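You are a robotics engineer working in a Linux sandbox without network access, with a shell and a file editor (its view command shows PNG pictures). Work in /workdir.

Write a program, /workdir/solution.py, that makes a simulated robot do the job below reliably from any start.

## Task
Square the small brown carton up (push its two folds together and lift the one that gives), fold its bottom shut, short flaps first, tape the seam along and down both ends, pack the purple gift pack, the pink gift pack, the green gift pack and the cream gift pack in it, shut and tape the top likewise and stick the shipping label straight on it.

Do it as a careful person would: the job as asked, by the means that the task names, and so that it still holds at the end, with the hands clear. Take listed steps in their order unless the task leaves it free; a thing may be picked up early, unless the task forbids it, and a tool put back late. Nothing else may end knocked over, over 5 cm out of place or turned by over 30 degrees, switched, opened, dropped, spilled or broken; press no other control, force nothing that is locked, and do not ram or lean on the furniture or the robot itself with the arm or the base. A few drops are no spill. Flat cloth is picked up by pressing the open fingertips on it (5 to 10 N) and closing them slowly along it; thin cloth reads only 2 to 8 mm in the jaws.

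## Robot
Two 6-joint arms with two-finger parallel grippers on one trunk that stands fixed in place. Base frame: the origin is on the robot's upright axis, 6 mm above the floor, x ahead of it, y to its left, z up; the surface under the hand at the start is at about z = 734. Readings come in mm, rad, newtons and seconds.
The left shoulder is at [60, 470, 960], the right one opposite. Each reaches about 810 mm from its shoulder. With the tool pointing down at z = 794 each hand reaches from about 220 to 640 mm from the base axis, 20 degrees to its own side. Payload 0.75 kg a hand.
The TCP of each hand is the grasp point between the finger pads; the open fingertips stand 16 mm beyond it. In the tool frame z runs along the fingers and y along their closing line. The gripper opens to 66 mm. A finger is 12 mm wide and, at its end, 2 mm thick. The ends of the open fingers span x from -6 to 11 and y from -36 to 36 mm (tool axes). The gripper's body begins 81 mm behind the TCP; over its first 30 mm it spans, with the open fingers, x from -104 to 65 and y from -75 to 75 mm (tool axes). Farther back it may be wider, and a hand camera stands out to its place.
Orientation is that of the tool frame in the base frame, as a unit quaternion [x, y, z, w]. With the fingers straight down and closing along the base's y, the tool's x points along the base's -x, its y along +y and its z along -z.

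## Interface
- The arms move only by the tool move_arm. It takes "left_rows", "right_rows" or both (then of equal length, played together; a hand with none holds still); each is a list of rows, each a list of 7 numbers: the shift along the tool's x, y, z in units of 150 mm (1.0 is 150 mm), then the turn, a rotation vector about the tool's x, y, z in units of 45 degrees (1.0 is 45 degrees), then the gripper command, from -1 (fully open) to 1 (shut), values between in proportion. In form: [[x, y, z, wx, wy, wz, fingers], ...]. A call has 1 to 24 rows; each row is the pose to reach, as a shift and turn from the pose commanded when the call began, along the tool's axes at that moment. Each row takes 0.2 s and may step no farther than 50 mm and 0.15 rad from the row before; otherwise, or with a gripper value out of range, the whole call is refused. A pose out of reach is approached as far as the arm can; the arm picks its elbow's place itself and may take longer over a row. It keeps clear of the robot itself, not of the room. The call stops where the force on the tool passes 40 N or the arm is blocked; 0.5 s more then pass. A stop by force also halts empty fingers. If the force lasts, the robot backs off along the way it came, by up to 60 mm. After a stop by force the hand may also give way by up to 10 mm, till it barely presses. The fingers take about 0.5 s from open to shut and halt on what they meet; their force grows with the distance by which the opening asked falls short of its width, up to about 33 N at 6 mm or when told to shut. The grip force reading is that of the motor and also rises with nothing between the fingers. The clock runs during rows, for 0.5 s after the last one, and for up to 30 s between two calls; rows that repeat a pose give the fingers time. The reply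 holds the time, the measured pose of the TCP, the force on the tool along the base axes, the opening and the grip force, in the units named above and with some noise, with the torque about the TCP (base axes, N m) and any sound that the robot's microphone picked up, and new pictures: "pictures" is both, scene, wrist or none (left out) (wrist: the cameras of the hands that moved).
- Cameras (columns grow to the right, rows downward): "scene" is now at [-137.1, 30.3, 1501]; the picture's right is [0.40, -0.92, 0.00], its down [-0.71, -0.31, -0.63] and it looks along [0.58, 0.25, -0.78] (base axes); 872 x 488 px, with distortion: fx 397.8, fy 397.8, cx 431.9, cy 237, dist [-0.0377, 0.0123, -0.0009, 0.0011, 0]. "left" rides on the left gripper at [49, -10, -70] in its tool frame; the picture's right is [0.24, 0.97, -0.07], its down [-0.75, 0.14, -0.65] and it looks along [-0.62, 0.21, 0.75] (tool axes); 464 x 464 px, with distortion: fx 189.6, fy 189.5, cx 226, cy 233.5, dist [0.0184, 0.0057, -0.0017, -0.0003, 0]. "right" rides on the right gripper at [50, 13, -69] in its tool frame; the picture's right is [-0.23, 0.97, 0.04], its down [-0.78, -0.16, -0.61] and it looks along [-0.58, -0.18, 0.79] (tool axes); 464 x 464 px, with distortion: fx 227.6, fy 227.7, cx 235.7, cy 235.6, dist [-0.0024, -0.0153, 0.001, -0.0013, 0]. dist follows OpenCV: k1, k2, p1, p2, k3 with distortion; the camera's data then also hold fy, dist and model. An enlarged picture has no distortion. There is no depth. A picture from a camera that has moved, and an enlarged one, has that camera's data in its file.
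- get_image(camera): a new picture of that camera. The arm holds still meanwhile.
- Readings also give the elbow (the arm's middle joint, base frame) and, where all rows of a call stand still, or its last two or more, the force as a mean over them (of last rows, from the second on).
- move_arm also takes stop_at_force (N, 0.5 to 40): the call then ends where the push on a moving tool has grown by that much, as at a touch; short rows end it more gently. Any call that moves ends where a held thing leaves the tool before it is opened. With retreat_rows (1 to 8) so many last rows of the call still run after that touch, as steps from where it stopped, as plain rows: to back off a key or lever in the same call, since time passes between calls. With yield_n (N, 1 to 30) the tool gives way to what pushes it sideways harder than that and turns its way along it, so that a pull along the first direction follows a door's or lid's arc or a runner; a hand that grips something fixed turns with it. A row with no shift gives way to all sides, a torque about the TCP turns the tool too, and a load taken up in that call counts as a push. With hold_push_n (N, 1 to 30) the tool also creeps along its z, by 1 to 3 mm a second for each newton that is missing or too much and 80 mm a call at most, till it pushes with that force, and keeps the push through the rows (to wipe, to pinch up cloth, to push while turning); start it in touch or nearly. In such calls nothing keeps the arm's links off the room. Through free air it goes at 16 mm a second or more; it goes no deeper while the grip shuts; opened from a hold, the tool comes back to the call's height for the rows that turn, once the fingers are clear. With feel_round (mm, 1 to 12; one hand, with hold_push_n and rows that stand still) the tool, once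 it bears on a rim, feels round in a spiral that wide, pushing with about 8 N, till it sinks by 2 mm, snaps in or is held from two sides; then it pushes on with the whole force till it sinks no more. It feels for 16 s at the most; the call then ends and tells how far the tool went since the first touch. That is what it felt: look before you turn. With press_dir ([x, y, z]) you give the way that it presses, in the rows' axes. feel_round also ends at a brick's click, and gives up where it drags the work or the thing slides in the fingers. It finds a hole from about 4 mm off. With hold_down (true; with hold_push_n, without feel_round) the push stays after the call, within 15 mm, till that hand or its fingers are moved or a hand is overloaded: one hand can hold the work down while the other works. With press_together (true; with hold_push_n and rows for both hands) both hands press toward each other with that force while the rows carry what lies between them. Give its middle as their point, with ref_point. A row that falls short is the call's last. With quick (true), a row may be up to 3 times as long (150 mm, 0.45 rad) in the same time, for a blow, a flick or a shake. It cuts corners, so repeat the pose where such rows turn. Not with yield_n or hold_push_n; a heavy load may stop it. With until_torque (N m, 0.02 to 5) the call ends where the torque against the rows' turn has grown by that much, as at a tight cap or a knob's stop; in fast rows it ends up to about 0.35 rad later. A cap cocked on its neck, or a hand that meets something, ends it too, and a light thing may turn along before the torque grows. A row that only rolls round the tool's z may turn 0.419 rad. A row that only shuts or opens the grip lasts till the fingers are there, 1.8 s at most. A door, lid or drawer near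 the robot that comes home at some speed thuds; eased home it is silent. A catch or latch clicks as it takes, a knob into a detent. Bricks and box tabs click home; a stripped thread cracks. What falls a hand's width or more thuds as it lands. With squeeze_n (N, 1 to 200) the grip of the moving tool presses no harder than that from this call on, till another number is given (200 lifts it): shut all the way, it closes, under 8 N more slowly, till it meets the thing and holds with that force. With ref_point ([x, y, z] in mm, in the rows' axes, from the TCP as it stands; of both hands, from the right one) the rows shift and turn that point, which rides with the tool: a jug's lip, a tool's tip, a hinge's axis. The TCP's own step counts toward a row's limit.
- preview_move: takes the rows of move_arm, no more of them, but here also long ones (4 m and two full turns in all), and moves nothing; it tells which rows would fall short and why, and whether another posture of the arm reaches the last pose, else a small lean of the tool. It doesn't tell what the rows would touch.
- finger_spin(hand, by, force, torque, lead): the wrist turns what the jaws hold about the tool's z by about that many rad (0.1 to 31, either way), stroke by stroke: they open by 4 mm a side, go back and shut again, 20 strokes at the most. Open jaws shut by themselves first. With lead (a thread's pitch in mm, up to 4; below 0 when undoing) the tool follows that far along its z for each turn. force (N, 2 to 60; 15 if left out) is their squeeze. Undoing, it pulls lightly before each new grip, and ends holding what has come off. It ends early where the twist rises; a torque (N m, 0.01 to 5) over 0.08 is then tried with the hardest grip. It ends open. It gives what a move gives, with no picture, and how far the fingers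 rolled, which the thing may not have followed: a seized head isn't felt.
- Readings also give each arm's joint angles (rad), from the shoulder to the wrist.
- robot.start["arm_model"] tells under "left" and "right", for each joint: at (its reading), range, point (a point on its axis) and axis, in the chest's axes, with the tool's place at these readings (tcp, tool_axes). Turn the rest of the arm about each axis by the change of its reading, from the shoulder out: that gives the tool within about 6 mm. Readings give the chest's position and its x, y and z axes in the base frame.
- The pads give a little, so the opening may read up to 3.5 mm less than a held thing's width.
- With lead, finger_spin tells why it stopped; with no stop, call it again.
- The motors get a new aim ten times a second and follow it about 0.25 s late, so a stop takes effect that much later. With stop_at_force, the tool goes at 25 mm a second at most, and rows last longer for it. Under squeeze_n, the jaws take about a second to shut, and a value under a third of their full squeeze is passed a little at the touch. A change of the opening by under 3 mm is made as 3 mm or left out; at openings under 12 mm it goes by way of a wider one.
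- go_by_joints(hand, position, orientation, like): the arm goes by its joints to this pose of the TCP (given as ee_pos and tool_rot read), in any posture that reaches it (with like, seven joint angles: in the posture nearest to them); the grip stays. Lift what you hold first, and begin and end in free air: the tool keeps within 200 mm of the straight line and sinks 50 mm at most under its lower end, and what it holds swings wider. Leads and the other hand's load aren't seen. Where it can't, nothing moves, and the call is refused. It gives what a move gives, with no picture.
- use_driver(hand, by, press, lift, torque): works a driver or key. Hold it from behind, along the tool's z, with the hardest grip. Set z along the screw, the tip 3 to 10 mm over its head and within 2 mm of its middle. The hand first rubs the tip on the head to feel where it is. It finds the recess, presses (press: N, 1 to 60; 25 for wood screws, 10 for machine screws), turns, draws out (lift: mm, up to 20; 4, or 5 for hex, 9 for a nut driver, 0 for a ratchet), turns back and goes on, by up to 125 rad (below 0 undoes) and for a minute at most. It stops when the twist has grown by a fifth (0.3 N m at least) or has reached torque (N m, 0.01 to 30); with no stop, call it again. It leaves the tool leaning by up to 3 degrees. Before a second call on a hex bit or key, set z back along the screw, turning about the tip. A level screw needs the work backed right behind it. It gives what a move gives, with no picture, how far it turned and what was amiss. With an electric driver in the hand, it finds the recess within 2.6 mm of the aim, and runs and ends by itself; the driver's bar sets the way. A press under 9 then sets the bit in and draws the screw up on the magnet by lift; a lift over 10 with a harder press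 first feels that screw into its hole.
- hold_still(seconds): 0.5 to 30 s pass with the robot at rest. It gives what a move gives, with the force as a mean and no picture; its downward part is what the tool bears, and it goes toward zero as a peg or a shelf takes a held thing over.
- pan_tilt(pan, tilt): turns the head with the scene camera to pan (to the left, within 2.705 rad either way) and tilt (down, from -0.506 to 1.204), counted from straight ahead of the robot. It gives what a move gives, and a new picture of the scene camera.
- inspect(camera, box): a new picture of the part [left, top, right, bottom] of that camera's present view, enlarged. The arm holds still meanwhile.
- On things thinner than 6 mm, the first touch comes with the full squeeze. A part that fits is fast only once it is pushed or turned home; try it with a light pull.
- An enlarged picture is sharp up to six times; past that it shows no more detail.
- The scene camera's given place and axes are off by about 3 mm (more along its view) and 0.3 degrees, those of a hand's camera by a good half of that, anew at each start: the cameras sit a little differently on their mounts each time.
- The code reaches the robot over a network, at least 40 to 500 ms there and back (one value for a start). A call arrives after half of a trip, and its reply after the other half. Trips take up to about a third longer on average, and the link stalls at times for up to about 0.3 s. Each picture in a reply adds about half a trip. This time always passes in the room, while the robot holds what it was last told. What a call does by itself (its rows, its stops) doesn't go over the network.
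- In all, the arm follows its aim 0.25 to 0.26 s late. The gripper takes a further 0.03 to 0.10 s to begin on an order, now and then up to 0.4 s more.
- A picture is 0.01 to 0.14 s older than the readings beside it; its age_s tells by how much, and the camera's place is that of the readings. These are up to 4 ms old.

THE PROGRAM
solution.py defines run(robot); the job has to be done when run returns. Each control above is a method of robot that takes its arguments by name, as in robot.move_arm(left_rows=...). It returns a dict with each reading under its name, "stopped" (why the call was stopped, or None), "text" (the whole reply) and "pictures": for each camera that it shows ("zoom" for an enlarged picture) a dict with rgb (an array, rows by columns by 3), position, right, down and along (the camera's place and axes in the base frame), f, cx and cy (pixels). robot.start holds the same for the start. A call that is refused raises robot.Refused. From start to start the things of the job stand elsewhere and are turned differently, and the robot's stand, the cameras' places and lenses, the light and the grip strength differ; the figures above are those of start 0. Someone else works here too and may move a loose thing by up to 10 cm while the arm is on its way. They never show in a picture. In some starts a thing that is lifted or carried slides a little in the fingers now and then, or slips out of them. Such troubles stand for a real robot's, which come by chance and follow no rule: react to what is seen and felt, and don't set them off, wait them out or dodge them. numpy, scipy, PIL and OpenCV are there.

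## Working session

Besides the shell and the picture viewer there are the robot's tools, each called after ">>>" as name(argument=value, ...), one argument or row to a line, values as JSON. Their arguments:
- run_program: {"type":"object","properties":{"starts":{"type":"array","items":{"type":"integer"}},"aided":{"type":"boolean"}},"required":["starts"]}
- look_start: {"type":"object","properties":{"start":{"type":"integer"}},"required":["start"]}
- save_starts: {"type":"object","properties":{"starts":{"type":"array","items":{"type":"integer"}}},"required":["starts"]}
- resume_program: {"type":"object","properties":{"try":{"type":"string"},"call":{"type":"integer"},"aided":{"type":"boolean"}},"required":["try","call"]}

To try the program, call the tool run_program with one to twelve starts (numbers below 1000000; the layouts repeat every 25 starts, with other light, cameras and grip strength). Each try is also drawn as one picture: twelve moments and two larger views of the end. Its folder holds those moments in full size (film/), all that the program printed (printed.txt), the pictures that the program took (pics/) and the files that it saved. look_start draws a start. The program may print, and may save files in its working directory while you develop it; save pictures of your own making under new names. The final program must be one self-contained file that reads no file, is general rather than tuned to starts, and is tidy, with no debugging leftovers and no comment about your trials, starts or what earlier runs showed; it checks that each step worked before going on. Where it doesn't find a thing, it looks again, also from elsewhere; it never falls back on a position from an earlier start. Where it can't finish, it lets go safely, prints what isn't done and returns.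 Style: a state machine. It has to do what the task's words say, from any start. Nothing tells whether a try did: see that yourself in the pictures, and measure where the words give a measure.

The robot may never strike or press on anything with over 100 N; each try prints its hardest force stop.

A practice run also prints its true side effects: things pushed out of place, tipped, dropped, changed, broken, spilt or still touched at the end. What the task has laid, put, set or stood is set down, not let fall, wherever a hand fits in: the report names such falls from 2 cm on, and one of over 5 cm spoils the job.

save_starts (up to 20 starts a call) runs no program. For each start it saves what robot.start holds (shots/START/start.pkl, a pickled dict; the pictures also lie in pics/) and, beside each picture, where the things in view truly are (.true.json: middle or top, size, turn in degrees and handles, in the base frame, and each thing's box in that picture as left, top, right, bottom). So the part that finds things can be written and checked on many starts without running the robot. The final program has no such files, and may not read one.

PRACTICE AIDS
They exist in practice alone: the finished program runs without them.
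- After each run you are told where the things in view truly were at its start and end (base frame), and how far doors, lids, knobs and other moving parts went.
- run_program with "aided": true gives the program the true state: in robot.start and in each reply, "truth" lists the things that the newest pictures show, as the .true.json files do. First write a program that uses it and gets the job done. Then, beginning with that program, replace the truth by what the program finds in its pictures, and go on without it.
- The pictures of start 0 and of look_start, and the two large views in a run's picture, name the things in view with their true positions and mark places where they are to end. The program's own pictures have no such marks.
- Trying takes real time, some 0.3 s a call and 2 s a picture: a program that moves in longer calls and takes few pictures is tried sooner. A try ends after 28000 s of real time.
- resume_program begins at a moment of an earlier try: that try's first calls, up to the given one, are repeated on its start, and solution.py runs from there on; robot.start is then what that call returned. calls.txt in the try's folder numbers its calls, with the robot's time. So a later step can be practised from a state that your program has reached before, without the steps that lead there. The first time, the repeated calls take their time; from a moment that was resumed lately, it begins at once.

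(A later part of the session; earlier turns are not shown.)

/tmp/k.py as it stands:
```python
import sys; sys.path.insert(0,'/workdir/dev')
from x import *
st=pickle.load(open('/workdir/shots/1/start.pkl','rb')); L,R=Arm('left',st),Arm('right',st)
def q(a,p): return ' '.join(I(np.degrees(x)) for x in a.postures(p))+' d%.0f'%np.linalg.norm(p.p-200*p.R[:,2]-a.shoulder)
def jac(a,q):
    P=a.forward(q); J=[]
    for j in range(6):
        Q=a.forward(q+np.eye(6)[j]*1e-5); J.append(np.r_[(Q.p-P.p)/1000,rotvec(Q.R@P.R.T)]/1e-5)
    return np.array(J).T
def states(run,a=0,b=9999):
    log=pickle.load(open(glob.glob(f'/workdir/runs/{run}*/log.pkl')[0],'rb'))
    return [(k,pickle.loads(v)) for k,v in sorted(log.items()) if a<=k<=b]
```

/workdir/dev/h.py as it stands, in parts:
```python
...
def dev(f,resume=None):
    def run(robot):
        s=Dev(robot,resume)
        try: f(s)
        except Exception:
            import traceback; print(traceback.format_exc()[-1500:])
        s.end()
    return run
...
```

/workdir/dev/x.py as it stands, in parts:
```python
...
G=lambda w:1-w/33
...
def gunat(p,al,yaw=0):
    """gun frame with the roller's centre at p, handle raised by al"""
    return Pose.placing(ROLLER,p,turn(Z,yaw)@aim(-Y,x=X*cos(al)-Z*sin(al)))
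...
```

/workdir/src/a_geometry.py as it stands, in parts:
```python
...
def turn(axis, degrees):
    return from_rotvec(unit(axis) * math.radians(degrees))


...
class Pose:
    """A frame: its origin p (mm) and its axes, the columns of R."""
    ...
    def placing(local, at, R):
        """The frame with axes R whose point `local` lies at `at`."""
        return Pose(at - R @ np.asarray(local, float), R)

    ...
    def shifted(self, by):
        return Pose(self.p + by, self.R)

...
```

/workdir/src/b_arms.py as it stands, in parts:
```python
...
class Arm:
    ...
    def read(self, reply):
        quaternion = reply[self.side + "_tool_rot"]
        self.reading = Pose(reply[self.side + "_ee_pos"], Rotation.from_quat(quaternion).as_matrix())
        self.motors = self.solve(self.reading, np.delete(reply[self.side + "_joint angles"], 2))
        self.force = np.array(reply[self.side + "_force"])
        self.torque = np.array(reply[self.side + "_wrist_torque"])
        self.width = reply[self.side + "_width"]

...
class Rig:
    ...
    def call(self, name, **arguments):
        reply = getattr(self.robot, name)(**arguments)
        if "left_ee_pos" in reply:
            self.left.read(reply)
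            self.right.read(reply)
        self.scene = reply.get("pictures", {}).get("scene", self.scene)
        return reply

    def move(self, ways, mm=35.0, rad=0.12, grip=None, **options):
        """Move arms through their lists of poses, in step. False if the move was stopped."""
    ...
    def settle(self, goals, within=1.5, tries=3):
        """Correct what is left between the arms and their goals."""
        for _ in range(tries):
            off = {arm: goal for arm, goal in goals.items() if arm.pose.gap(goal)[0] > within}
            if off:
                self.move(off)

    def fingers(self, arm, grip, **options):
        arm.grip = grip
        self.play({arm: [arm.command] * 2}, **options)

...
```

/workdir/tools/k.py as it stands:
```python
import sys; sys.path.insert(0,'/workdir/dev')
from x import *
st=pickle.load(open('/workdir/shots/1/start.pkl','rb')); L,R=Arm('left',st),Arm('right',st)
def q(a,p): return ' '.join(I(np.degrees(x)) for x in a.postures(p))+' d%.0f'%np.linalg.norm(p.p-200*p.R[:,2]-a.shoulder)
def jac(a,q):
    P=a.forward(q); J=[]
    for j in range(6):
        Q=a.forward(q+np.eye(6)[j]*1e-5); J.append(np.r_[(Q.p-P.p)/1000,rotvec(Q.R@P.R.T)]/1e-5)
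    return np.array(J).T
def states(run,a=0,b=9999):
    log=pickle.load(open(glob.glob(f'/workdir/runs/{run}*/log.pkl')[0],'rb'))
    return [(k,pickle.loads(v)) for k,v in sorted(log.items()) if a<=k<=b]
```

View /workdir/v/a.png

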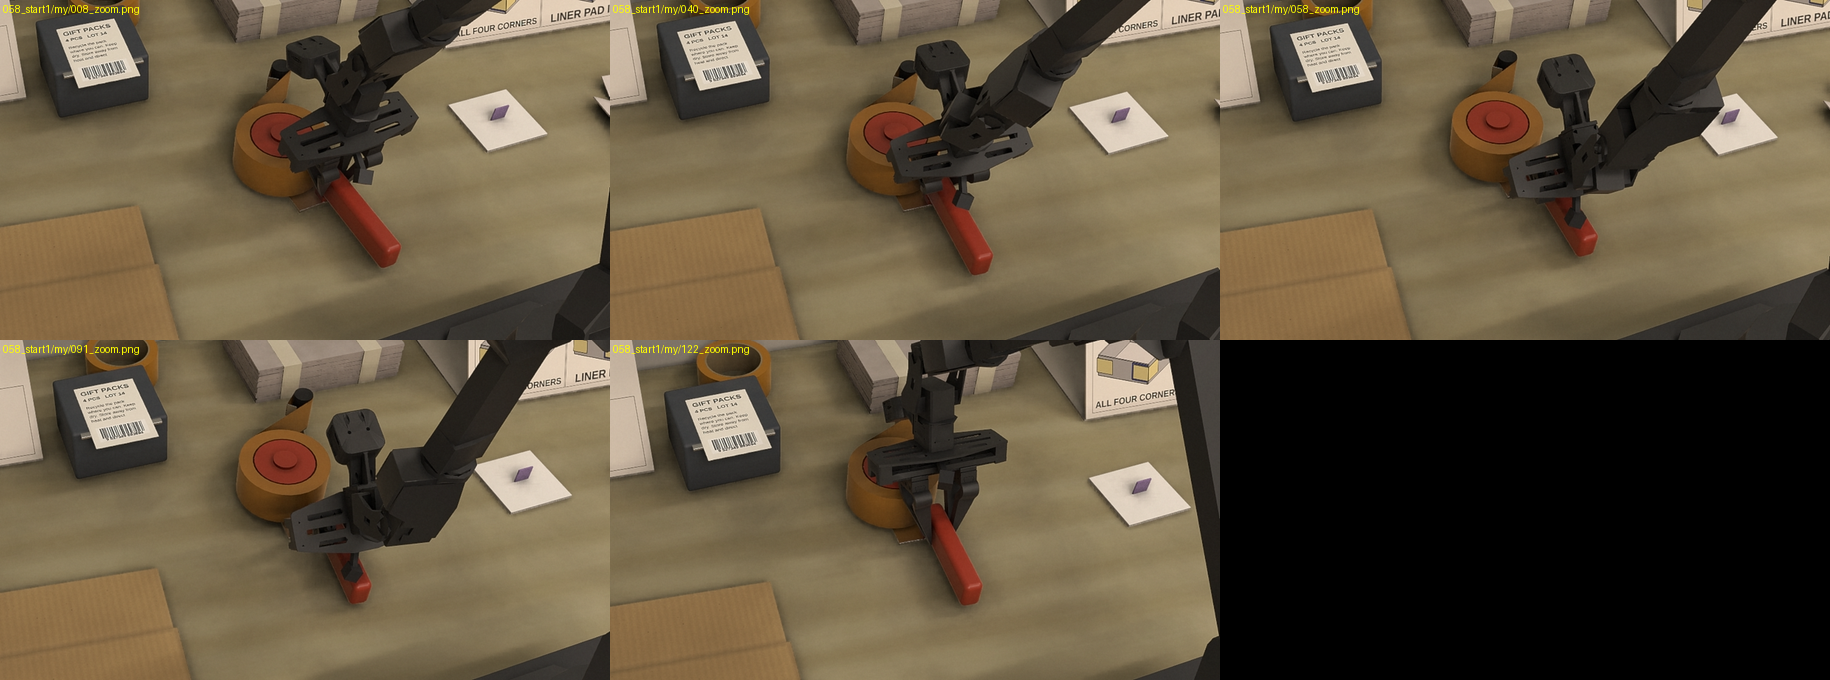

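```bash
cd /workdir
python3 - <<'EOF'
exec(open('tools/k.py').read())
H=Pose.placing((2,0,16),(-32,-20,-14),aim(-Z*cos(42)+X*sin(42),y=Y))
for yaw in (0,20):
  for cx,cy in ((405,-55),(440,-55)):
    for zt in (924,842):
      print('yaw',yaw,'c',cx,cy,'zt',zt)
      for dx,dz,al in ((160,50,62),(136,-58,62),(136,0,62),(60,12,48),(-40,12,44),(-124,12,44),(-136,-58,44),(-150,-58,75)):
        p=gunat(vec(cx,cy,zt+dz)+turn(Z,yaw)@X*dx,al,yaw)@H
        print('  ',dx,dz,al,I(p.p),q(R,p))
EOF
```

```text
yaw 0 c 405 -55 zt 924
   160 50 62 [505,-54,1149] [35,23,57,31,56,105] [35,23,57,-149,-56,-75] d558
   136 -58 62 [481,-54,1041] [37,19,84,44,36,88] [37,19,84,-136,-36,-92] d489
   136 0 62 [481,-54,1099] [37,17,75,36,44,98] [37,17,75,-144,-44,-82] d515
   60 12 48 [364,-54,1092] [51,-2,105,22,18,104] [51,-2,105,-158,-18,-76] d413
   -40 12 44 [253,-54,1084] [70,-12,119,-46,16,177] [70,-12,119,134,-16,-3] d358
   -124 12 44 [169,-54,1084] [87,-15,122,-64,30,-159] [87,-15,122,116,-30,21] d344
   -136 -58 44 [157,-54,1014] [90,-9,131,-90,29,-128] [90,-9,131,90,-29,52] d305
   -150 -58 75 [236,-54,1050] [62,-8,115,25,27,128] [62,-8,115,-155,-27,-52] d374
yaw 0 c 405 -55 zt 842
   160 50 62 [505,-54,1067] [35,22,74,40,42,93] [35,22,74,-140,-42,-87] d518
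   136 -58 62 [481,-54,959] [37,24,92,61,28,67] [37,24,92,-119,-28,-113] d462
   136 0 62 [481,-54,1017] [37,20,86,48,33,83] [37,20,86,-132,-33,-97] d480
   60 12 48 [364,-54,1010] [51,4,115,82,7,43] [51,4,115,-98,-7,-137] d374
   -40 12 44 [253,-54,1002] [70,-4,129,-117,13,-111] [70,-4,129,63,-13,69] d315
   -124 12 44 [169,-54,1002] [87,-7,132,-97,27,-122] [87,-7,132,83,-27,58] d300
   -136 -58 44 [157,-54,932] [90,3,137,-120,34,-93] [90,3,137,60,-34,87] d275
   -150 -58 75 [236,-54,968] [62,-2,125,55,14,97] [62,-2,125,-125,-14,-83] d332
yaw 0 c 440 -55 zt 924
   160 50 62 [540,-54,1149] [33,31,43,31,61,106] [33,31,43,-149,-61,-74] d583
   136 -58 62 [516,-54,1041] [34,25,75,43,40,88] [34,25,75,-137,-40,-92] d515
   136 0 62 [516,-54,1099] [34,24,65,36,48,98] [34,24,65,-144,-48,-82] d540
   60 12 48 [399,-54,1092] [47,3,100,31,20,94] [47,3,100,-149,-20,-86] d432
   -40 12 44 [288,-54,1084] [64,-9,116,-29,12,157] [64,-9,116,151,-12,-23] d369
   -124 12 44 [204,-54,1084] [80,-14,121,-59,23,-166] [80,-14,121,121,-23,14] d348
   -136 -58 44 [192,-54,1014] [82,-8,130,-94,22,-127] [82,-8,130,86,-22,53] d307
   -150 -58 75 [271,-54,1050] [57,-5,112,32,30,118] [57,-5,112,-148,-30,-62] d388
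yaw 0 c 440 -55 zt 842
   160 50 62 [540,-54,1067] [33,28,63,39,47,94] [33,28,63,-141,-47,-86] d544
   136 -58 62 [516,-54,959] [34,29,83,57,31,71] [34,29,83,-123,-31,-109] d489
   136 0 62 [516,-54,1017] [34,26,78,46,37,84] [34,26,78,-134,-37,-96] d506
   60 12 48 [399,-54,1010] [47,8,110,76,11,47] [47,8,110,-104,-11,-133] d395
   -40 12 44 [288,-54,1002] [64,-2,126,-135,8,-96] [64,-2,126,45,-8,84] d327
   -124 12 44 [204,-54,1002] [80,-7,131,-103,21,-119] [80,-7,131,77,-21,61] d303
   -136 -58 44 [192,-54,932] [82,4,137,-130,30,-88] [82,4,137,50,-30,92] d277
   -150 -58 75 [271,-54,968] [57,1,121,59,18,90] [57,1,121,-121,-18,-90] d348
yaw 20 c 405 -55 zt 924
   160 50 62 [498,-20,1149] [34,42,23,41,79,96] [34,42,23,-139,-79,-84] d602
   136 -58 62 [476,-28,1041] [35,29,68,50,56,73] [35,29,68,-130,-56,-107] d533
   136 0 62 [476,-28,1099] [35,29,57,46,64,82] [35,29,57,-134,-64,-98] d558
   60 12 48 [366,-68,1092] [40,1,102,59,39,56] [40,1,102,-121,-39,-124] d426
   -40 12 44 [262,-106,1084] [50,-18,125,62,28,53] [50,-18,125,-118,-28,-127] d332
   -124 12 44 [183,-135,1084] [63,-32,135,41,20,80] [63,-32,135,-139,-20,-100] d284
   -136 -58 44 [172,-139,1014] [65,-28,147,95,10,25] [65,-28,147,-85,-10,-155] d228
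   -150 -58 75 [246,-112,1050] [45,-11,117,51,50,83] [45,-11,117,-129,-50,-97] d364
yaw 20 c 405 -55 zt 842
   160 50 62 [498,-20,1067] [34,34,54,47,63,80] [34,34,54,-133,-63,-100] d565
   136 -58 62 [476,-28,959] [35,33,77,59,48,59] [35,33,77,-121,-48,-121] d508
   136 0 62 [476,-28,1017] [35,30,71,53,54,69] [35,30,71,-127,-54,-111] d525
   60 12 48 [366,-68,1010] [40,7,112,78,34,32] [40,7,112,-102,-34,-148] d388
   -40 12 44 [262,-106,1002] [50,-10,135,99,24,12] [50,-10,135,-81,-24,-168] d285
   -124 12 44 [183,-135,1002] [63,-24,147,109,13,9] [63,-24,147,-71,-13,-171] d227
   -136 -58 44 [172,-139,932] [65,-12,155,157,27,-39] [65,-12,155,-23,-27,141] d186
   -150 -58 75 [246,-112,968] [45,-4,127,65,41,63] [45,-4,127,-115,-41,-117] d321
yaw 20 c 440 -55 zt 924
   160 50 62 [533,-20,1149] [32,49,11,42,84,98] [32,49,11,-138,-84,-82] d628
   136 -58 62 [511,-28,1041] [32,36,56,49,61,76] [32,36,56,-131,-61,-104] d561
   136 0 62 [511,-28,1099] [32,37,42,45,69,85] [32,37,42,-135,-69,-95] d584
   60 12 48 [401,-68,1092] [37,6,96,58,43,55] [37,6,96,-122,-43,-125] d449
   -40 12 44 [297,-106,1084] [44,-13,121,65,32,48] [44,-13,121,-115,-32,-132] d350
   -124 12 44 [218,-135,1084] [54,-28,133,55,25,62] [54,-28,133,-125,-25,-118] d296
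   -136 -58 44 [207,-139,1014] [56,-24,144,93,19,23] [56,-24,144,-87,-19,-157] d241
   -150 -58 75 [281,-112,1050] [41,-6,112,52,54,79] [41,-6,112,-128,-54,-101] d385
yaw 20 c 440 -55 zt 842
   160 50 62 [533,-20,1067] [32,44,36,45,70,85] [32,44,36,-135,-70,-95] d592
   136 -58 62 [511,-28,959] [32,39,66,56,53,63] [32,39,66,-124,-53,-117] d537
   136 0 62 [511,-28,1017] [32,36,60,51,58,72] [32,36,60,-129,-58,-108] d553
   60 12 48 [401,-68,1010] [37,11,105,75,37,34] [37,11,105,-105,-37,-146] d413
   -40 12 44 [297,-106,1002] [44,-6,130,94,29,14] [44,-6,130,-86,-29,-166] d306
   -124 12 44 [218,-135,1002] [54,-20,144,101,21,13] [54,-20,144,-79,-21,-167] d242
   -136 -58 44 [207,-139,932] [56,-9,152,140,30,-29] [56,-9,152,-40,-30,151] d202
   -150 -58 75 [281,-112,968] [41,1,122,64,45,61] [41,1,122,-116,-45,-119] d344
```

```bash
cd /workdir && cat tools/lay.py
```

```text
exec(open('/workdir/tools/k.py').read())
ims=[]
for k in range(12):
    c=pickle.load(open(f'/workdir/shots/{k}/start.pkl','rb'))['pictures']['scene']; T={t['name']:t for t in json.load(open(f'/workdir/shots/{k}/pics/000_scene.true.json'))['things']}
    v=View(c); z=T['small brown carton']['centre'][2]-1.5; sc=.42
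    ys,xs=np.meshgrid(np.arange(580,-560,-1/sc),np.arange(800,120,-1/sc)); im=v.at(v.pixels(np.stack([xs,ys,0*xs+z],-1)),c['rgb']).copy()
    px=lambda P:np.array([[(580-p[1])*sc,(800-p[0])*sc] for p in P]).astype(np.int32)
    box=lambda F,a,b,col:cv2.polylines(im,[px(F@[(a,b,0),(a,-b,0),(-a,-b,0),(-a,b,0)])],True,col,1)
    box(level(415,-55,0),124,89,(0,255,255))
    if 'red tape gun' in T:
        t=T['red tape gun']; K=level(*t['centre'],t['yaw']); cv2.circle(im,tuple(map(int,px([K@(37,10,0)])[0])),int(53*sc),(255,0,255)); cv2.polylines(im,[px(K@[(-150,-19,0),(0,-19,0),(150,-49,0)])],False,(255,0,255),2)
    if 'shipping label' in T: t=T['shipping label']; box(level(*t['centre'],t['yaw']+90)@Pose((25,0,0)),59,60,(255,255,0))
    cv2.putText(im,str(k),(3,14),0,.5,(255,255,0)); ims.append(im)
tile(ims,4)
```

```bash
cd /workdir && sed -i 's/box(level(415,-55,0),124,89,(0,255,255))/box(level(408,-55,0),124,89,(0,255,255)); box(level(400,-35,0,25),124,89,(0,255,0))/' tools/lay.py && python3 tools/lay.py
```

```text
(no output)
```

View /workdir/v/a.png

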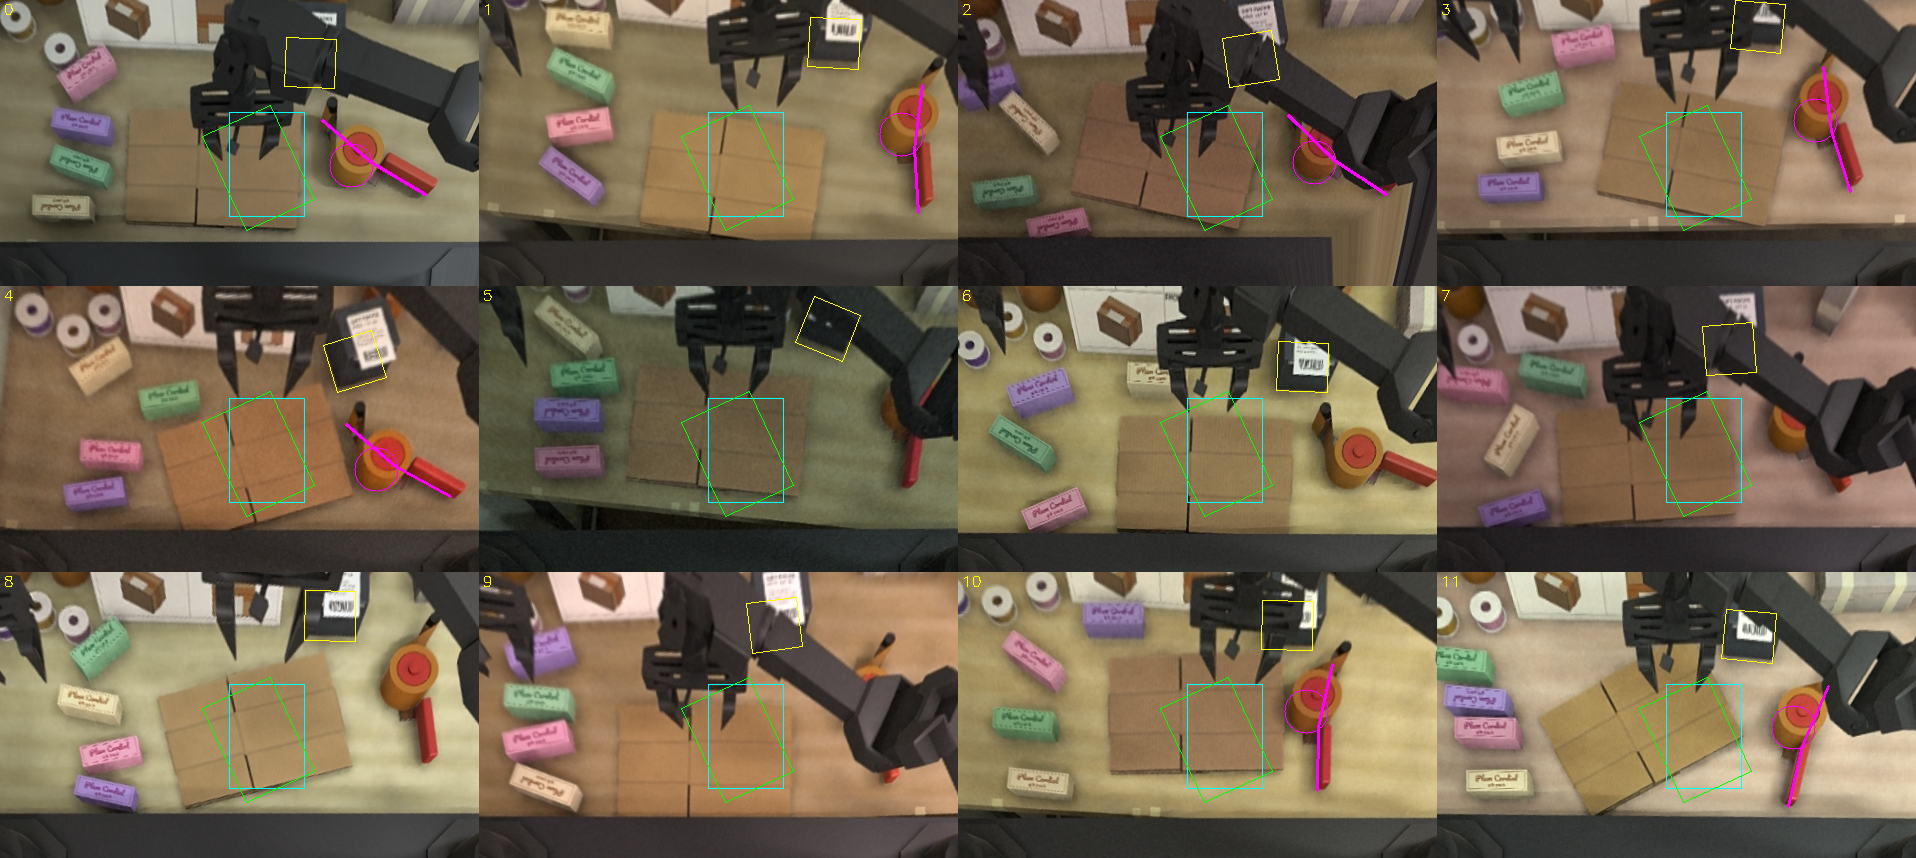

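```bash
cd /workdir && cat > solution.py <<'EOF'
import sys; sys.path.insert(0,'/workdir/dev')
from x import *
def f(s):
    L,R=s.left,s.right; s.call('pan_tilt',pan=-.35,tilt=.87); D=aim(-Z,y=Y)
    def gun():
        s.call('get_image',camera='scene'); return s.T['red tape gun']
    s.move({R:Pose((250,-600,1100),D)})
    for tilt,a0,c0 in((2,-38,-12),(10,-33,-18),(10,-33,-22),(10,-33,-8)):
        t=gun(); K=Pose(t['centre'],turn(Z,t['yaw']))
        H=Pose.placing((2,0,16),(a0,-20,c0),aim(-Z*cos(tilt)+X*sin(tilt),y=Y)); g=K@H
        s.move({R:[g.shifted(Z*110)]},grip=G(50)); s.move({R:g},mm=15,squeeze_n=200); s.settle({R:g}); s.fingers(R,SHUT)
        r=s.call('hold_still',seconds=.5); print(tilt,a0,c0,r.get('right_finger_force'),R.width,end=' : ')
        R.load=4; s.move({R:g.shifted(Z*40)},mm=8); print(gun()['tilt'],end=' ')
        s.move({R:[g.shifted(Z*120),g.shifted(Z*35)]},mm=20); print(gun()['tilt'],end=' | ')
        for n in(24,20,16,12):
            s.fingers(R,SHUT,squeeze_n=n); r=s.call('hold_still',seconds=1); t=gun(); print(r.get('right_finger_force'),t['tilt'],end=' | ')
            if t['tilt']>7 or R.width<5: break
        print(); s.move({R:g},mm=8); R.load=0; s.fingers(R,G(50),squeeze_n=200); s.move({R:[g.shifted(Z*110),Pose((250,-600,1000),D)]})
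run=dev(f)
EOF
python3 tools/dry.py
```

```text
dry ok
```

>>> run_program(
  starts=[0,2,3,5,7],
  aided=true,
)

```text
start 0: the program ran to its end; ended at 104 s after 74 calls; force stops 0; side effects: none; picture: runs/059_start0/film.png
truly, at the start (base frame, mm): small brown carton middle [398.0, 157.0, 735.0], turned -92.0 degrees; purple gift pack middle [483.0, 373.0, 751.0], turned -100.0 degrees; small brown carton inside top [354.0, 159.0, 822.0], turned -92.0 degrees; pink gift pack middle [607.0, 362.0, 751.0], turned -56.0 degrees; green gift pack middle [389.0, 376.0, 751.0], turned 70.0 degrees; cream gift pack middle [292.0, 419.0, 751.0], turned 89.0 degrees; shipping label middle [625.0, -158.0, 809.0], turned -92.0 degrees; small brown carton back bottom flap middle [297.0, -9.0, 745.0], turned to 0.0 degrees (shut 90.0, open 0.0); small brown carton back wall middle [391.0, -13.0, 745.0], turned to 178.0 degrees (shut 90.0, open 0.0); small brown carton front bottom flap middle [305.0, 161.0, 735.0], turned to 0.0 degrees (shut 90.0, open 0.0); small brown carton left bottom flap middle [310.0, 196.0, 742.0], turned to 0.0 degrees (shut 90.0, open 0.0); small brown carton back top flap middle [485.0, -17.0, 745.0], turned to 0.0 degrees (shut 90.0, open 0.0); small brown carton left wall middle [400.0, 192.0, 742.0], turned to 2.0 degrees (shut 90.0, open 0.0); small brown carton front top flap middle [492.0, 153.0, 735.0], turned to 0.0 degrees (shut 90.0, open 0.0); small brown carton left top flap middle [490.0, 188.0, 742.0], turned to 0.0 degrees (shut 90.0, open 0.0); red tape gun middle [396.0, -294.0, 763.0], turned 60.0 degrees
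truly, at the end (base frame, mm): small brown carton middle [398.0, 157.0, 735.0], turned -92.0 degrees; purple gift pack middle [483.0, 373.0, 751.0], turned -100.0 degrees; small brown carton inside top [354.0, 159.0, 822.0], turned -92.0 degrees; pink gift pack middle [607.0, 362.0, 751.0], turned -56.0 degrees; green gift pack middle [389.0, 376.0, 751.0], turned 70.0 degrees; cream gift pack middle [292.0, 419.0, 751.0], turned 89.0 degrees; shipping label middle [625.0, -158.0, 809.0], turned -92.0 degrees; grey tray blank fourth wall middle [410.0, -755.0, 742.0], turned to 24.5 degrees (shut 90.0, open 0.0); white liner pad middle [466.0, -612.0, 748.0], turned -86.0 degrees; grey tray blank first wall middle [343.0, -817.0, 742.0], turned to 24.5 degrees (shut 90.0, open 0.0); grey tray blank middle [407.0, -820.0, 734.0], turned -92.0 degrees; grey tray blank third wall middle [472.0, -822.0, 742.0], turned to 24.5 degrees (shut 90.0, open 0.0); small brown carton left bottom flap middle [310.0, 196.0, 742.0], turned to 0.0 degrees (shut 90.0, open 0.0); grey tray blank second wall middle [404.0, -884.0, 742.0], turned to 24.5 degrees (shut 90.0, open 0.0); small brown carton left wall middle [400.0, 192.0, 742.0], turned to 2.0 degrees (shut 90.0, open 0.0); small brown carton front bottom flap middle [305.0, 161.0, 735.0], turned to 0.0 degrees (shut 90.0, open 0.0)
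truly, parts that move: small brown carton back bottom flap turns from 90 (shut) to 0 (open) degrees: 0 at the start, 0 to 0 on the way, 0 at the end; small brown carton back wall turns from 90 (shut) to 0 (open) degrees: 178 at the start, 178 to 178 on the way, 178 at the end; small brown carton front bottom flap turns from 90 (shut) to 0 (open) degrees: 0 at the start, 0 to 0 on the way, 0 at the end; small brown carton left bottom flap turns from 90 (shut) to 0 (open) degrees: 0 at the start, 0 to 0 on the way, 0 at the end; small brown carton back top flap turns from 90 (shut) to 0 (open) degrees: 0 at the start, 0 to 0 on the way, 0 at the end; small brown carton left wall turns from 90 (shut) to 0 (open) degrees: 2 at the start, 2 to 2 on the way, 2 at the end; small brown carton front top flap turns from 90 (shut) to 0 (open) degrees: 0 at the start, 0 to 0 on the way, 0 at the end; small brown carton left top flap turns from 90 (shut) to 0 (open) degrees: 0 at the start, 0 to 0 on the way, 0 at the end

start 2: the program ran to its end; ended at 124 s after 74 calls; force stops 0; side effects: none; picture: runs/059_start2/film.png
truly, at the start (base frame, mm): small brown carton middle [434.0, 166.0, 733.0], turned -103.0 degrees; purple gift pack middle [564.0, 496.0, 749.0], turned -74.0 degrees; small brown carton inside top [391.0, 176.0, 819.0], turned -103.0 degrees; pink gift pack middle [241.0, 331.0, 749.0], turned 102.0 degrees; green gift pack middle [319.0, 455.0, 749.0], turned 98.0 degrees; cream gift pack middle [480.0, 399.0, 749.0], turned 46.0 degrees; shipping label middle [634.0, -121.0, 806.0], turned -81.0 degrees; small brown carton back bottom flap middle [306.0, 21.0, 743.0], turned to 0.0 degrees (shut 90.0, open 0.0); small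 brown carton back wall middle [397.0, 0.0, 743.0], turned to 178.0 degrees (shut 90.0, open 0.0); small brown carton front bottom flap middle [343.0, 186.0, 733.0], turned to 0.0 degrees (shut 90.0, open 0.0); small brown carton left bottom flap middle [354.0, 220.0, 740.0], turned to 0.0 degrees (shut 90.0, open 0.0); small brown carton back top flap middle [489.0, -20.0, 743.0], turned to 0.0 degrees (shut 90.0, open 0.0); small brown carton left wall middle [442.0, 200.0, 740.0], turned to 2.0 degrees (shut 90.0, open 0.0); small brown carton front top flap middle [526.0, 145.0, 733.0], turned to 0.0 degrees (shut 90.0, open 0.0); small brown carton left top flap middle [530.0, 181.0, 740.0], turned to 0.0 degrees (shut 90.0, open 0.0); red tape gun middle [402.0, -305.0, 760.0], turned 57.0 degrees
truly, at the end (base frame, mm): small brown carton middle [434.0, 166.0, 733.0], turned -103.0 degrees; purple gift pack middle [564.0, 496.0, 749.0], turned -74.0 degrees; small brown carton inside top [391.0, 176.0, 819.0], turned -103.0 degrees; pink gift pack middle [241.0, 331.0, 749.0], turned 102.0 degrees; green gift pack middle [319.0, 455.0, 749.0], turned 98.0 degrees; cream gift pack middle [480.0, 399.0, 749.0], turned 46.0 degrees; shipping label middle [634.0, -121.0, 806.0], turned -81.0 degrees; small brown carton left bottom flap middle [354.0, 220.0, 740.0], turned to 0.0 degrees (shut 90.0, open 0.0); small brown carton front bottom flap middle [343.0, 186.0, 733.0], turned to 0.0 degrees (shut 90.0, open 0.0); small brown carton left wall middle [442.0, 200.0, 740.0], turned to 2.0 degrees (shut 90.0, open 0.0); grey tray blank first wall middle [392.0, -779.0, 739.0], turned to 24.5 degrees (shut 90.0, open 0.0); grey tray blank fourth wall middle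 [454.0, -712.0, 739.0], turned to 24.5 degrees (shut 90.0, open 0.0); white liner pad middle [500.0, -565.0, 744.0], turned -82.0 degrees; grey tray blank middle [456.0, -777.0, 732.0], turned -88.0 degrees; small brown carton left top flap middle [530.0, 181.0, 740.0], turned to 0.0 degrees (shut 90.0, open 0.0); small brown carton front top flap middle [526.0, 145.0, 733.0], turned to 0.0 degrees (shut 90.0, open 0.0)
truly, parts that move: small brown carton back bottom flap turns from 90 (shut) to 0 (open) degrees: 0 at the start, 0 to 0 on the way, 0 at the end; small brown carton back wall turns from 90 (shut) to 0 (open) degrees: 178 at the start, 178 to 178 on the way, 178 at the end; small brown carton front bottom flap turns from 90 (shut) to 0 (open) degrees: 0 at the start, 0 to 0 on the way, 0 at the end; small brown carton left bottom flap turns from 90 (shut) to 0 (open) degrees: 0 at the start, 0 to 0 on the way, 0 at the end; small brown carton back top flap turns from 90 (shut) to 0 (open) degrees: 0 at the start, 0 to 0 on the way, 0 at the end; small brown carton left wall turns from 90 (shut) to 0 (open) degrees: 2 at the start, 2 to 2 on the way, 2 at the end; small brown carton front top flap turns from 90 (shut) to 0 (open) degrees: 0 at the start, 0 to 0 on the way, 0 at the end; small brown carton left top flap turns from 90 (shut) to 0 (open) degrees: 0 at the start, 0 to 0 on the way, 0 at the end

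start 3: the program ran to its end; ended at 137 s after 77 calls; force stops 0; side effects: none; picture: runs/059_start3/film.png
truly, at the start (base frame, mm): small brown carton middle [440.0, 53.0, 743.0], turned -102.0 degrees; purple gift pack middle [334.0, 389.0, 758.0], turned -87.0 degrees; small brown carton inside top [396.0, 62.0, 830.0], turned -102.0 degrees; pink gift pack middle [662.0, 220.0, 758.0], turned -79.0 degrees; green gift pack middle [549.0, 341.0, 758.0], turned -75.0 degrees; cream gift pack middle [423.0, 346.0, 758.0], turned -83.0 degrees; shipping label middle [712.0, -182.0, 817.0], turned -95.0 degrees; small brown carton back bottom flap middle [314.0, -94.0, 753.0], turned to 0.0 degrees (shut 90.0, open 0.0); small brown carton back wall middle [405.0, -113.0, 753.0], turned to 178.0 degrees (shut 90.0, open 0.0); small brown carton front bottom flap middle [348.0, 72.0, 743.0], turned to 0.0 degrees (shut 90.0, open 0.0); small brown carton left bottom flap middle [359.0, 106.0, 750.0], turned to 0.0 degrees (shut 90.0, open 0.0); small brown carton left wall middle [447.0, 88.0, 750.0], turned to 2.0 degrees (shut 90.0, open 0.0); small brown carton back top flap middle [497.0, -132.0, 753.0], turned to 0.0 degrees (shut 90.0, open 0.0); small brown carton front top flap middle [532.0, 34.0, 743.0], turned to 0.0 degrees (shut 90.0, open 0.0); small brown carton left top flap middle [535.0, 69.0, 750.0], turned to 0.0 degrees (shut 90.0, open 0.0); red tape gun middle [481.0, -341.0, 770.0], turned 18.0 degrees
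truly, at the end (base frame, mm): small brown carton middle [439.0, 55.0, 747.0], turned -101.0 degrees; purple gift pack middle [334.0, 389.0, 758.0], turned -87.0 degrees; small brown carton inside top [394.0, 60.0, 834.0], turned -101.0 degrees; pink gift pack middle [662.0, 220.0, 758.0], turned -79.0 degrees; green gift pack middle [549.0, 341.0, 758.0], turned -75.0 degrees; cream gift pack middle [423.0, 346.0, 758.0], turned -83.0 degrees; shipping label middle [712.0, -182.0, 817.0], turned -95.0 degrees; small brown carton left bottom flap middle [357.0, 106.0, 756.0], turned to 0.0 degrees (shut 90.0, open 0.0); small brown carton left wall middle [445.0, 89.0, 756.0], turned to 2.0 degrees (shut 90.0, open 0.0); small brown carton front bottom flap middle [347.0, 73.0, 747.0], turned to -0.0 degrees (shut 90.0, open 0.0); small brown carton left top flap middle [534.0, 72.0, 756.0], turned to 0.0 degrees (shut 90.0, open 0.0); small brown carton front top flap middle [531.0, 37.0, 747.0], turned to 0.0 degrees (shut 90.0, open 0.0); white liner pad middle [567.0, -664.0, 755.0], turned -83.0 degrees; pink ribbon reel middle [747.0, 401.0, 752.0], turned -78.0 degrees; gold ribbon reel middle [712.0, 483.0, 752.0], turned -89.0 degrees; grey tray blank fourth wall middle [520.0, -810.0, 749.0], turned to 24.5 degrees (shut 90.0, open 0.0)
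truly, parts that move: small brown carton back bottom flap turns from 90 (shut) to 0 (open) degrees: 0 at the start, 0 to 0 on the way, 0 at the end; small brown carton back wall turns from 90 (shut) to 0 (open) degrees: 178 at the start, 178 to 178 on the way, 178 at the end; small brown carton front bottom flap turns from 90 (shut) to 0 (open) degrees: 0 at the start, 0 to 0 on the way, -0 at the end; small brown carton left bottom flap turns from 90 (shut) to 0 (open) degrees: 0 at the start, 0 to 0 on the way, 0 at the end; small brown carton left wall turns from 90 (shut) to 0 (open) degrees: 2 at the start, 2 to 2 on the way, 2 at the end; small brown carton back top flap turns from 90 (shut) to 0 (open) degrees: 0 at the start, 0 to 0.4 on the way, 0.4 at the end; small brown carton front top flap turns from 90 (shut) to 0 (open) degrees: 0 at the start, 0 to 0 on the way, 0 at the end; small brown carton left top flap turns from 90 (shut) to 0 (open) degrees: 0 at the start, 0 to 0 on the way, 0 at the end

start 5: the program ran to its end; ended at 121 s after 80 calls; force stops 0; side effects: none; picture: runs/059_start5/film.png
truly, at the start (base frame, mm): small brown carton middle [456.0, 94.0, 746.0], turned -96.0 degrees; purple gift pack middle [474.0, 351.0, 762.0], turned 89.0 degrees; small brown carton inside top [412.0, 99.0, 833.0], turned -96.0 degrees; pink gift pack middle [366.0, 351.0, 762.0], turned 92.0 degrees; green gift pack middle [558.0, 314.0, 762.0], turned -84.0 degrees; cream gift pack middle [667.0, 352.0, 762.0], turned -129.0 degrees; shipping label middle [675.0, -242.0, 820.0], turned -112.0 degrees; small brown carton back bottom flap middle [344.0, -65.0, 756.0], turned to 0.0 degrees (shut 90.0, open 0.0);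 small brown carton back wall middle [437.0, -75.0, 756.0], turned to 178.0 degrees (shut 90.0, open 0.0); small brown carton front bottom flap middle [363.0, 104.0, 746.0], turned to 0.0 degrees (shut 90.0, open 0.0); small brown carton left bottom flap middle [371.0, 139.0, 753.0], turned to 0.0 degrees (shut 90.0, open 0.0); small brown carton left wall middle [460.0, 128.0, 753.0], turned to 2.0 degrees (shut 90.0, open 0.0); small brown carton back top flap middle [530.0, -86.0, 756.0], turned to 0.0 degrees (shut 90.0, open 0.0); small brown carton front top flap middle [550.0, 83.0, 746.0], turned to 0.0 degrees (shut 90.0, open 0.0); small brown carton left top flap middle [550.0, 118.0, 753.0], turned to 0.0 degrees (shut 90.0, open 0.0)
truly, at the end (base frame, mm): small brown carton middle [456.0, 94.0, 746.0], turned -96.0 degrees; purple gift pack middle [474.0, 351.0, 762.0], turned 89.0 degrees; small brown carton inside top [412.0, 99.0, 833.0], turned -96.0 degrees; pink gift pack middle [366.0, 351.0, 762.0], turned 92.0 degrees; green gift pack middle [558.0, 314.0, 762.0], turned -84.0 degrees; cream gift pack middle [667.0, 352.0, 762.0], turned -129.0 degrees; shipping label middle [675.0, -242.0, 820.0], turned -112.0 degrees; small brown carton left bottom flap middle [371.0, 139.0, 753.0], turned to 0.0 degrees (shut 90.0, open 0.0); white liner pad middle [479.0, -692.0, 758.0], turned -90.0 degrees; red tape gun middle [473.0, -429.0, 774.0], turned -18.0 degrees; grey tray blank fourth wall middle [413.0, -831.0, 753.0], turned to 24.5 degrees (shut 90.0, open 0.0); small brown carton front bottom flap middle [363.0, 104.0, 746.0], turned to 0.0 degrees (shut 90.0, open 0.0); small brown carton left wall middle [460.0, 128.0, 753.0], turned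 to 2.0 degrees (shut 90.0, open 0.0); grey tray blank first wall middle [342.0, -888.0, 753.0], turned to 24.5 degrees (shut 90.0, open 0.0); small brown carton left top flap middle [550.0, 118.0, 753.0], turned to 0.0 degrees (shut 90.0, open 0.0); grey tray blank middle [406.0, -895.0, 745.0], turned -96.0 degrees
truly, parts that move: small brown carton back bottom flap turns from 90 (shut) to 0 (open) degrees: 0 at the start, 0 to 0 on the way, 0 at the end; small brown carton back wall turns from 90 (shut) to 0 (open) degrees: 178 at the start, 178 to 178 on the way, 178 at the end; small brown carton front bottom flap turns from 90 (shut) to 0 (open) degrees: 0 at the start, 0 to 0 on the way, 0 at the end; small brown carton left bottom flap turns from 90 (shut) to 0 (open) degrees: 0 at the start, 0 to 0 on the way, 0 at the end; small brown carton left wall turns from 90 (shut) to 0 (open) degrees: 2 at the start, 2 to 2 on the way, 2 at the end; small brown carton back top flap turns from 90 (shut) to 0 (open) degrees: 0 at the start, 0 to 0 on the way, 0 at the end; small brown carton front top flap turns from 90 (shut) to 0 (open) degrees: 0 at the start, 0 to 0 on the way, 0 at the end; small brown carton left top flap turns from 90 (shut) to 0 (open) degrees: 0 at the start, 0 to 0 on the way, 0 at the end

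start 7: the program ran to its end; ended at 7 s after 3 calls; force stops 0; side effects: none; picture: runs/059_start7/film.png
truly, at the start (base frame, mm): small brown carton middle [364.0, 170.0, 742.0], turned -86.0 degrees; purple gift pack middle [247.0, 386.0, 759.0], turned -74.0 degrees; small brown carton inside top [319.0, 167.0, 829.0], turned -86.0 degrees; pink gift pack middle [539.0, 482.0, 759.0], turned 85.0 degrees; green gift pack middle [560.0, 296.0, 759.0], turned -101.0 degrees; cream gift pack middle [409.0, 393.0, 759.0], turned -30.0 degrees; shipping label middle [624.0, -118.0, 816.0], turned -86.0 degrees; small brown carton back bottom flap middle [282.0, -6.0, 752.0], turned to 0.0 degrees (shut 90.0, open 0.0); small brown carton back wall middle [375.0, 0.0, 752.0], turned to 178.0 degrees (shut 90.0, open 0.0); small brown carton front bottom flap middle [270.0, 163.0, 742.0], turned to 0.0 degrees (shut 90.0, open 0.0); small brown carton left bottom flap middle [272.0, 198.0, 749.0], turned to 0.0 degrees (shut 90.0, open 0.0); small brown carton left wall middle [361.0, 205.0, 749.0], turned to 2.0 degrees (shut 90.0, open 0.0); small brown carton back top flap middle [469.0, 7.0, 752.0], turned to 0.0 degrees (shut 90.0, open 0.0); small brown carton front top flap middle [457.0, 176.0, 742.0], turned to 0.0 degrees (shut 90.0, open 0.0); small brown carton left top flap middle [451.0, 211.0, 749.0], turned to 0.0 degrees (shut 90.0, open 0.0); pink ribbon reel middle [642.0, 483.0, 751.0], turned -82.0 degrees
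truly, at the end (base frame, mm): small brown carton middle [364.0, 170.0, 742.0], turned -86.0 degrees; purple gift pack middle [247.0, 386.0, 759.0], turned -74.0 degrees; small brown carton inside top [319.0, 167.0, 829.0], turned -86.0 degrees; pink gift pack middle [539.0, 482.0, 759.0], turned 85.0 degrees; green gift pack middle [560.0, 296.0, 759.0], turned -101.0 degrees; cream gift pack middle [409.0, 393.0, 759.0], turned -30.0 degrees; shipping label middle [624.0, -118.0, 816.0], turned -86.0 degrees; small brown carton left wall middle [361.0, 205.0, 749.0], turned to 2.0 degrees (shut 90.0, open 0.0); small brown carton left top flap middle [451.0, 211.0, 749.0], turned to 0.0 degrees (shut 90.0, open 0.0); small brown carton left bottom flap middle [272.0, 198.0, 749.0], turned to 0.0 degrees (shut 90.0, open 0.0); small brown carton front top flap middle [457.0, 176.0, 742.0], turned to 0.0 degrees (shut 90.0, open 0.0); small brown carton front bottom flap middle [270.0, 163.0, 742.0], turned to 0.0 degrees (shut 90.0, open 0.0); pink ribbon reel middle [642.0, 483.0, 751.0], turned -82.0 degrees; gold ribbon reel middle [627.0, 577.0, 751.0], turned -57.0 degrees; purple ribbon reel middle [645.0, 665.0, 751.0], turned -86.0 degrees; grey tray blank first wall middle [416.0, -804.0, 748.0], turned to 24.5 degrees (shut 90.0, open 0.0)
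truly, parts that move: small brown carton back bottom flap turns from 90 (shut) to 0 (open) degrees: 0 at the start, 0 to 0 on the way, 0 at the end; small brown carton back wall turns from 90 (shut) to 0 (open) degrees: 178 at the start, 178 to 178 on the way, 178 at the end; small brown carton front bottom flap turns from 90 (shut) to 0 (open) degrees: 0 at the start, 0 to 0 on the way, 0 at the end; small brown carton left bottom flap turns from 90 (shut) to 0 (open) degrees: 0 at the start, 0 to 0 on the way, 0 at the end; small brown carton left wall turns from 90 (shut) to 0 (open) degrees: 2 at the start, 2 to 2 on the way, 2 at the end; small brown carton back top flap turns from 90 (shut) to 0 (open) degrees: 0 at the start, 0 to 0 on the way, 0 at the end; small brown carton front top flap turns from 90 (shut) to 0 (open) degrees: 0 at the start, 0 to 0 on the way, 0 at the end; small brown carton left top flap turns from 90 (shut) to 0 (open) degrees: 0 at the start, 0 to 0 on the way, 0 at the end
```

```bash
cd /workdir && for r in runs/059*; do echo $r; cut -c1-200 $r/out.txt; done
```

```text
runs/059_start0
2 -38 -12 32.7 22.0 : 4 3 | 20.3 13 | 
10 -33 -18 32.7 21.7 : 7 7 | 19.6 14 | 
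10 -33 -22 33.0 22.4 : 5 4 | 20.3 14 | 
10 -33 -8 24.8 0.0 : 0 0 | 25.1 0 | 
runs/059_start2
2 -38 -12 32.8 21.7 : 0 1 | 20.4 11 | 
10 -33 -18 33.5 21.7 : 13 13 | 20.2 13 | 
10 -33 -22 32.9 21.7 : 13 13 | 20.0 12 | 
10 -33 -8 26.0 0.0 : 0 0 | 26.0 0 | 
runs/059_start3
2 -38 -12 28.0 22.7 : 7 6 | 28.2 6 | 16.6 12 | 
10 -33 -18 27.6 21.8 : 10 11 | 28.1 11 | 
10 -33 -22 26.6 22.5 : 9 9 | 24.5 9 | 
10 -33 -8 21.0 0.0 : 1 1 | 21.1 1 | 
runs/059_start5
2 -38 -12 31.0 22.0 : 4 5 | 30.5 5 | 18.5 11 | 
10 -33 -18 31.3 22.2 : 10 12 | 30.5 12 | 
10 -33 -22 31.3 22.2 : 6 12 | 31.1 12 | 
10 -33 -8 31.3 22.2 : 3 3 | 30.8 3 | 19.2 12 | 
runs/059_start7
Traceback (most recent call last):
  File "/workdir/dev/h.py", line 55, in run
    try: f(s)
         ~^^^
  File "solution.py", line 9, in f
    t=gun(); K=Pose(t['centre'],turn(Z,t['yaw']))
  File "solution.py", line 6, in gun
    s.call('get_image',camera='scene'); return s.T['red tape gun']
                                               ~~~^^^^^^^^^^^^^^^^
KeyError: 'red tape gun'
```

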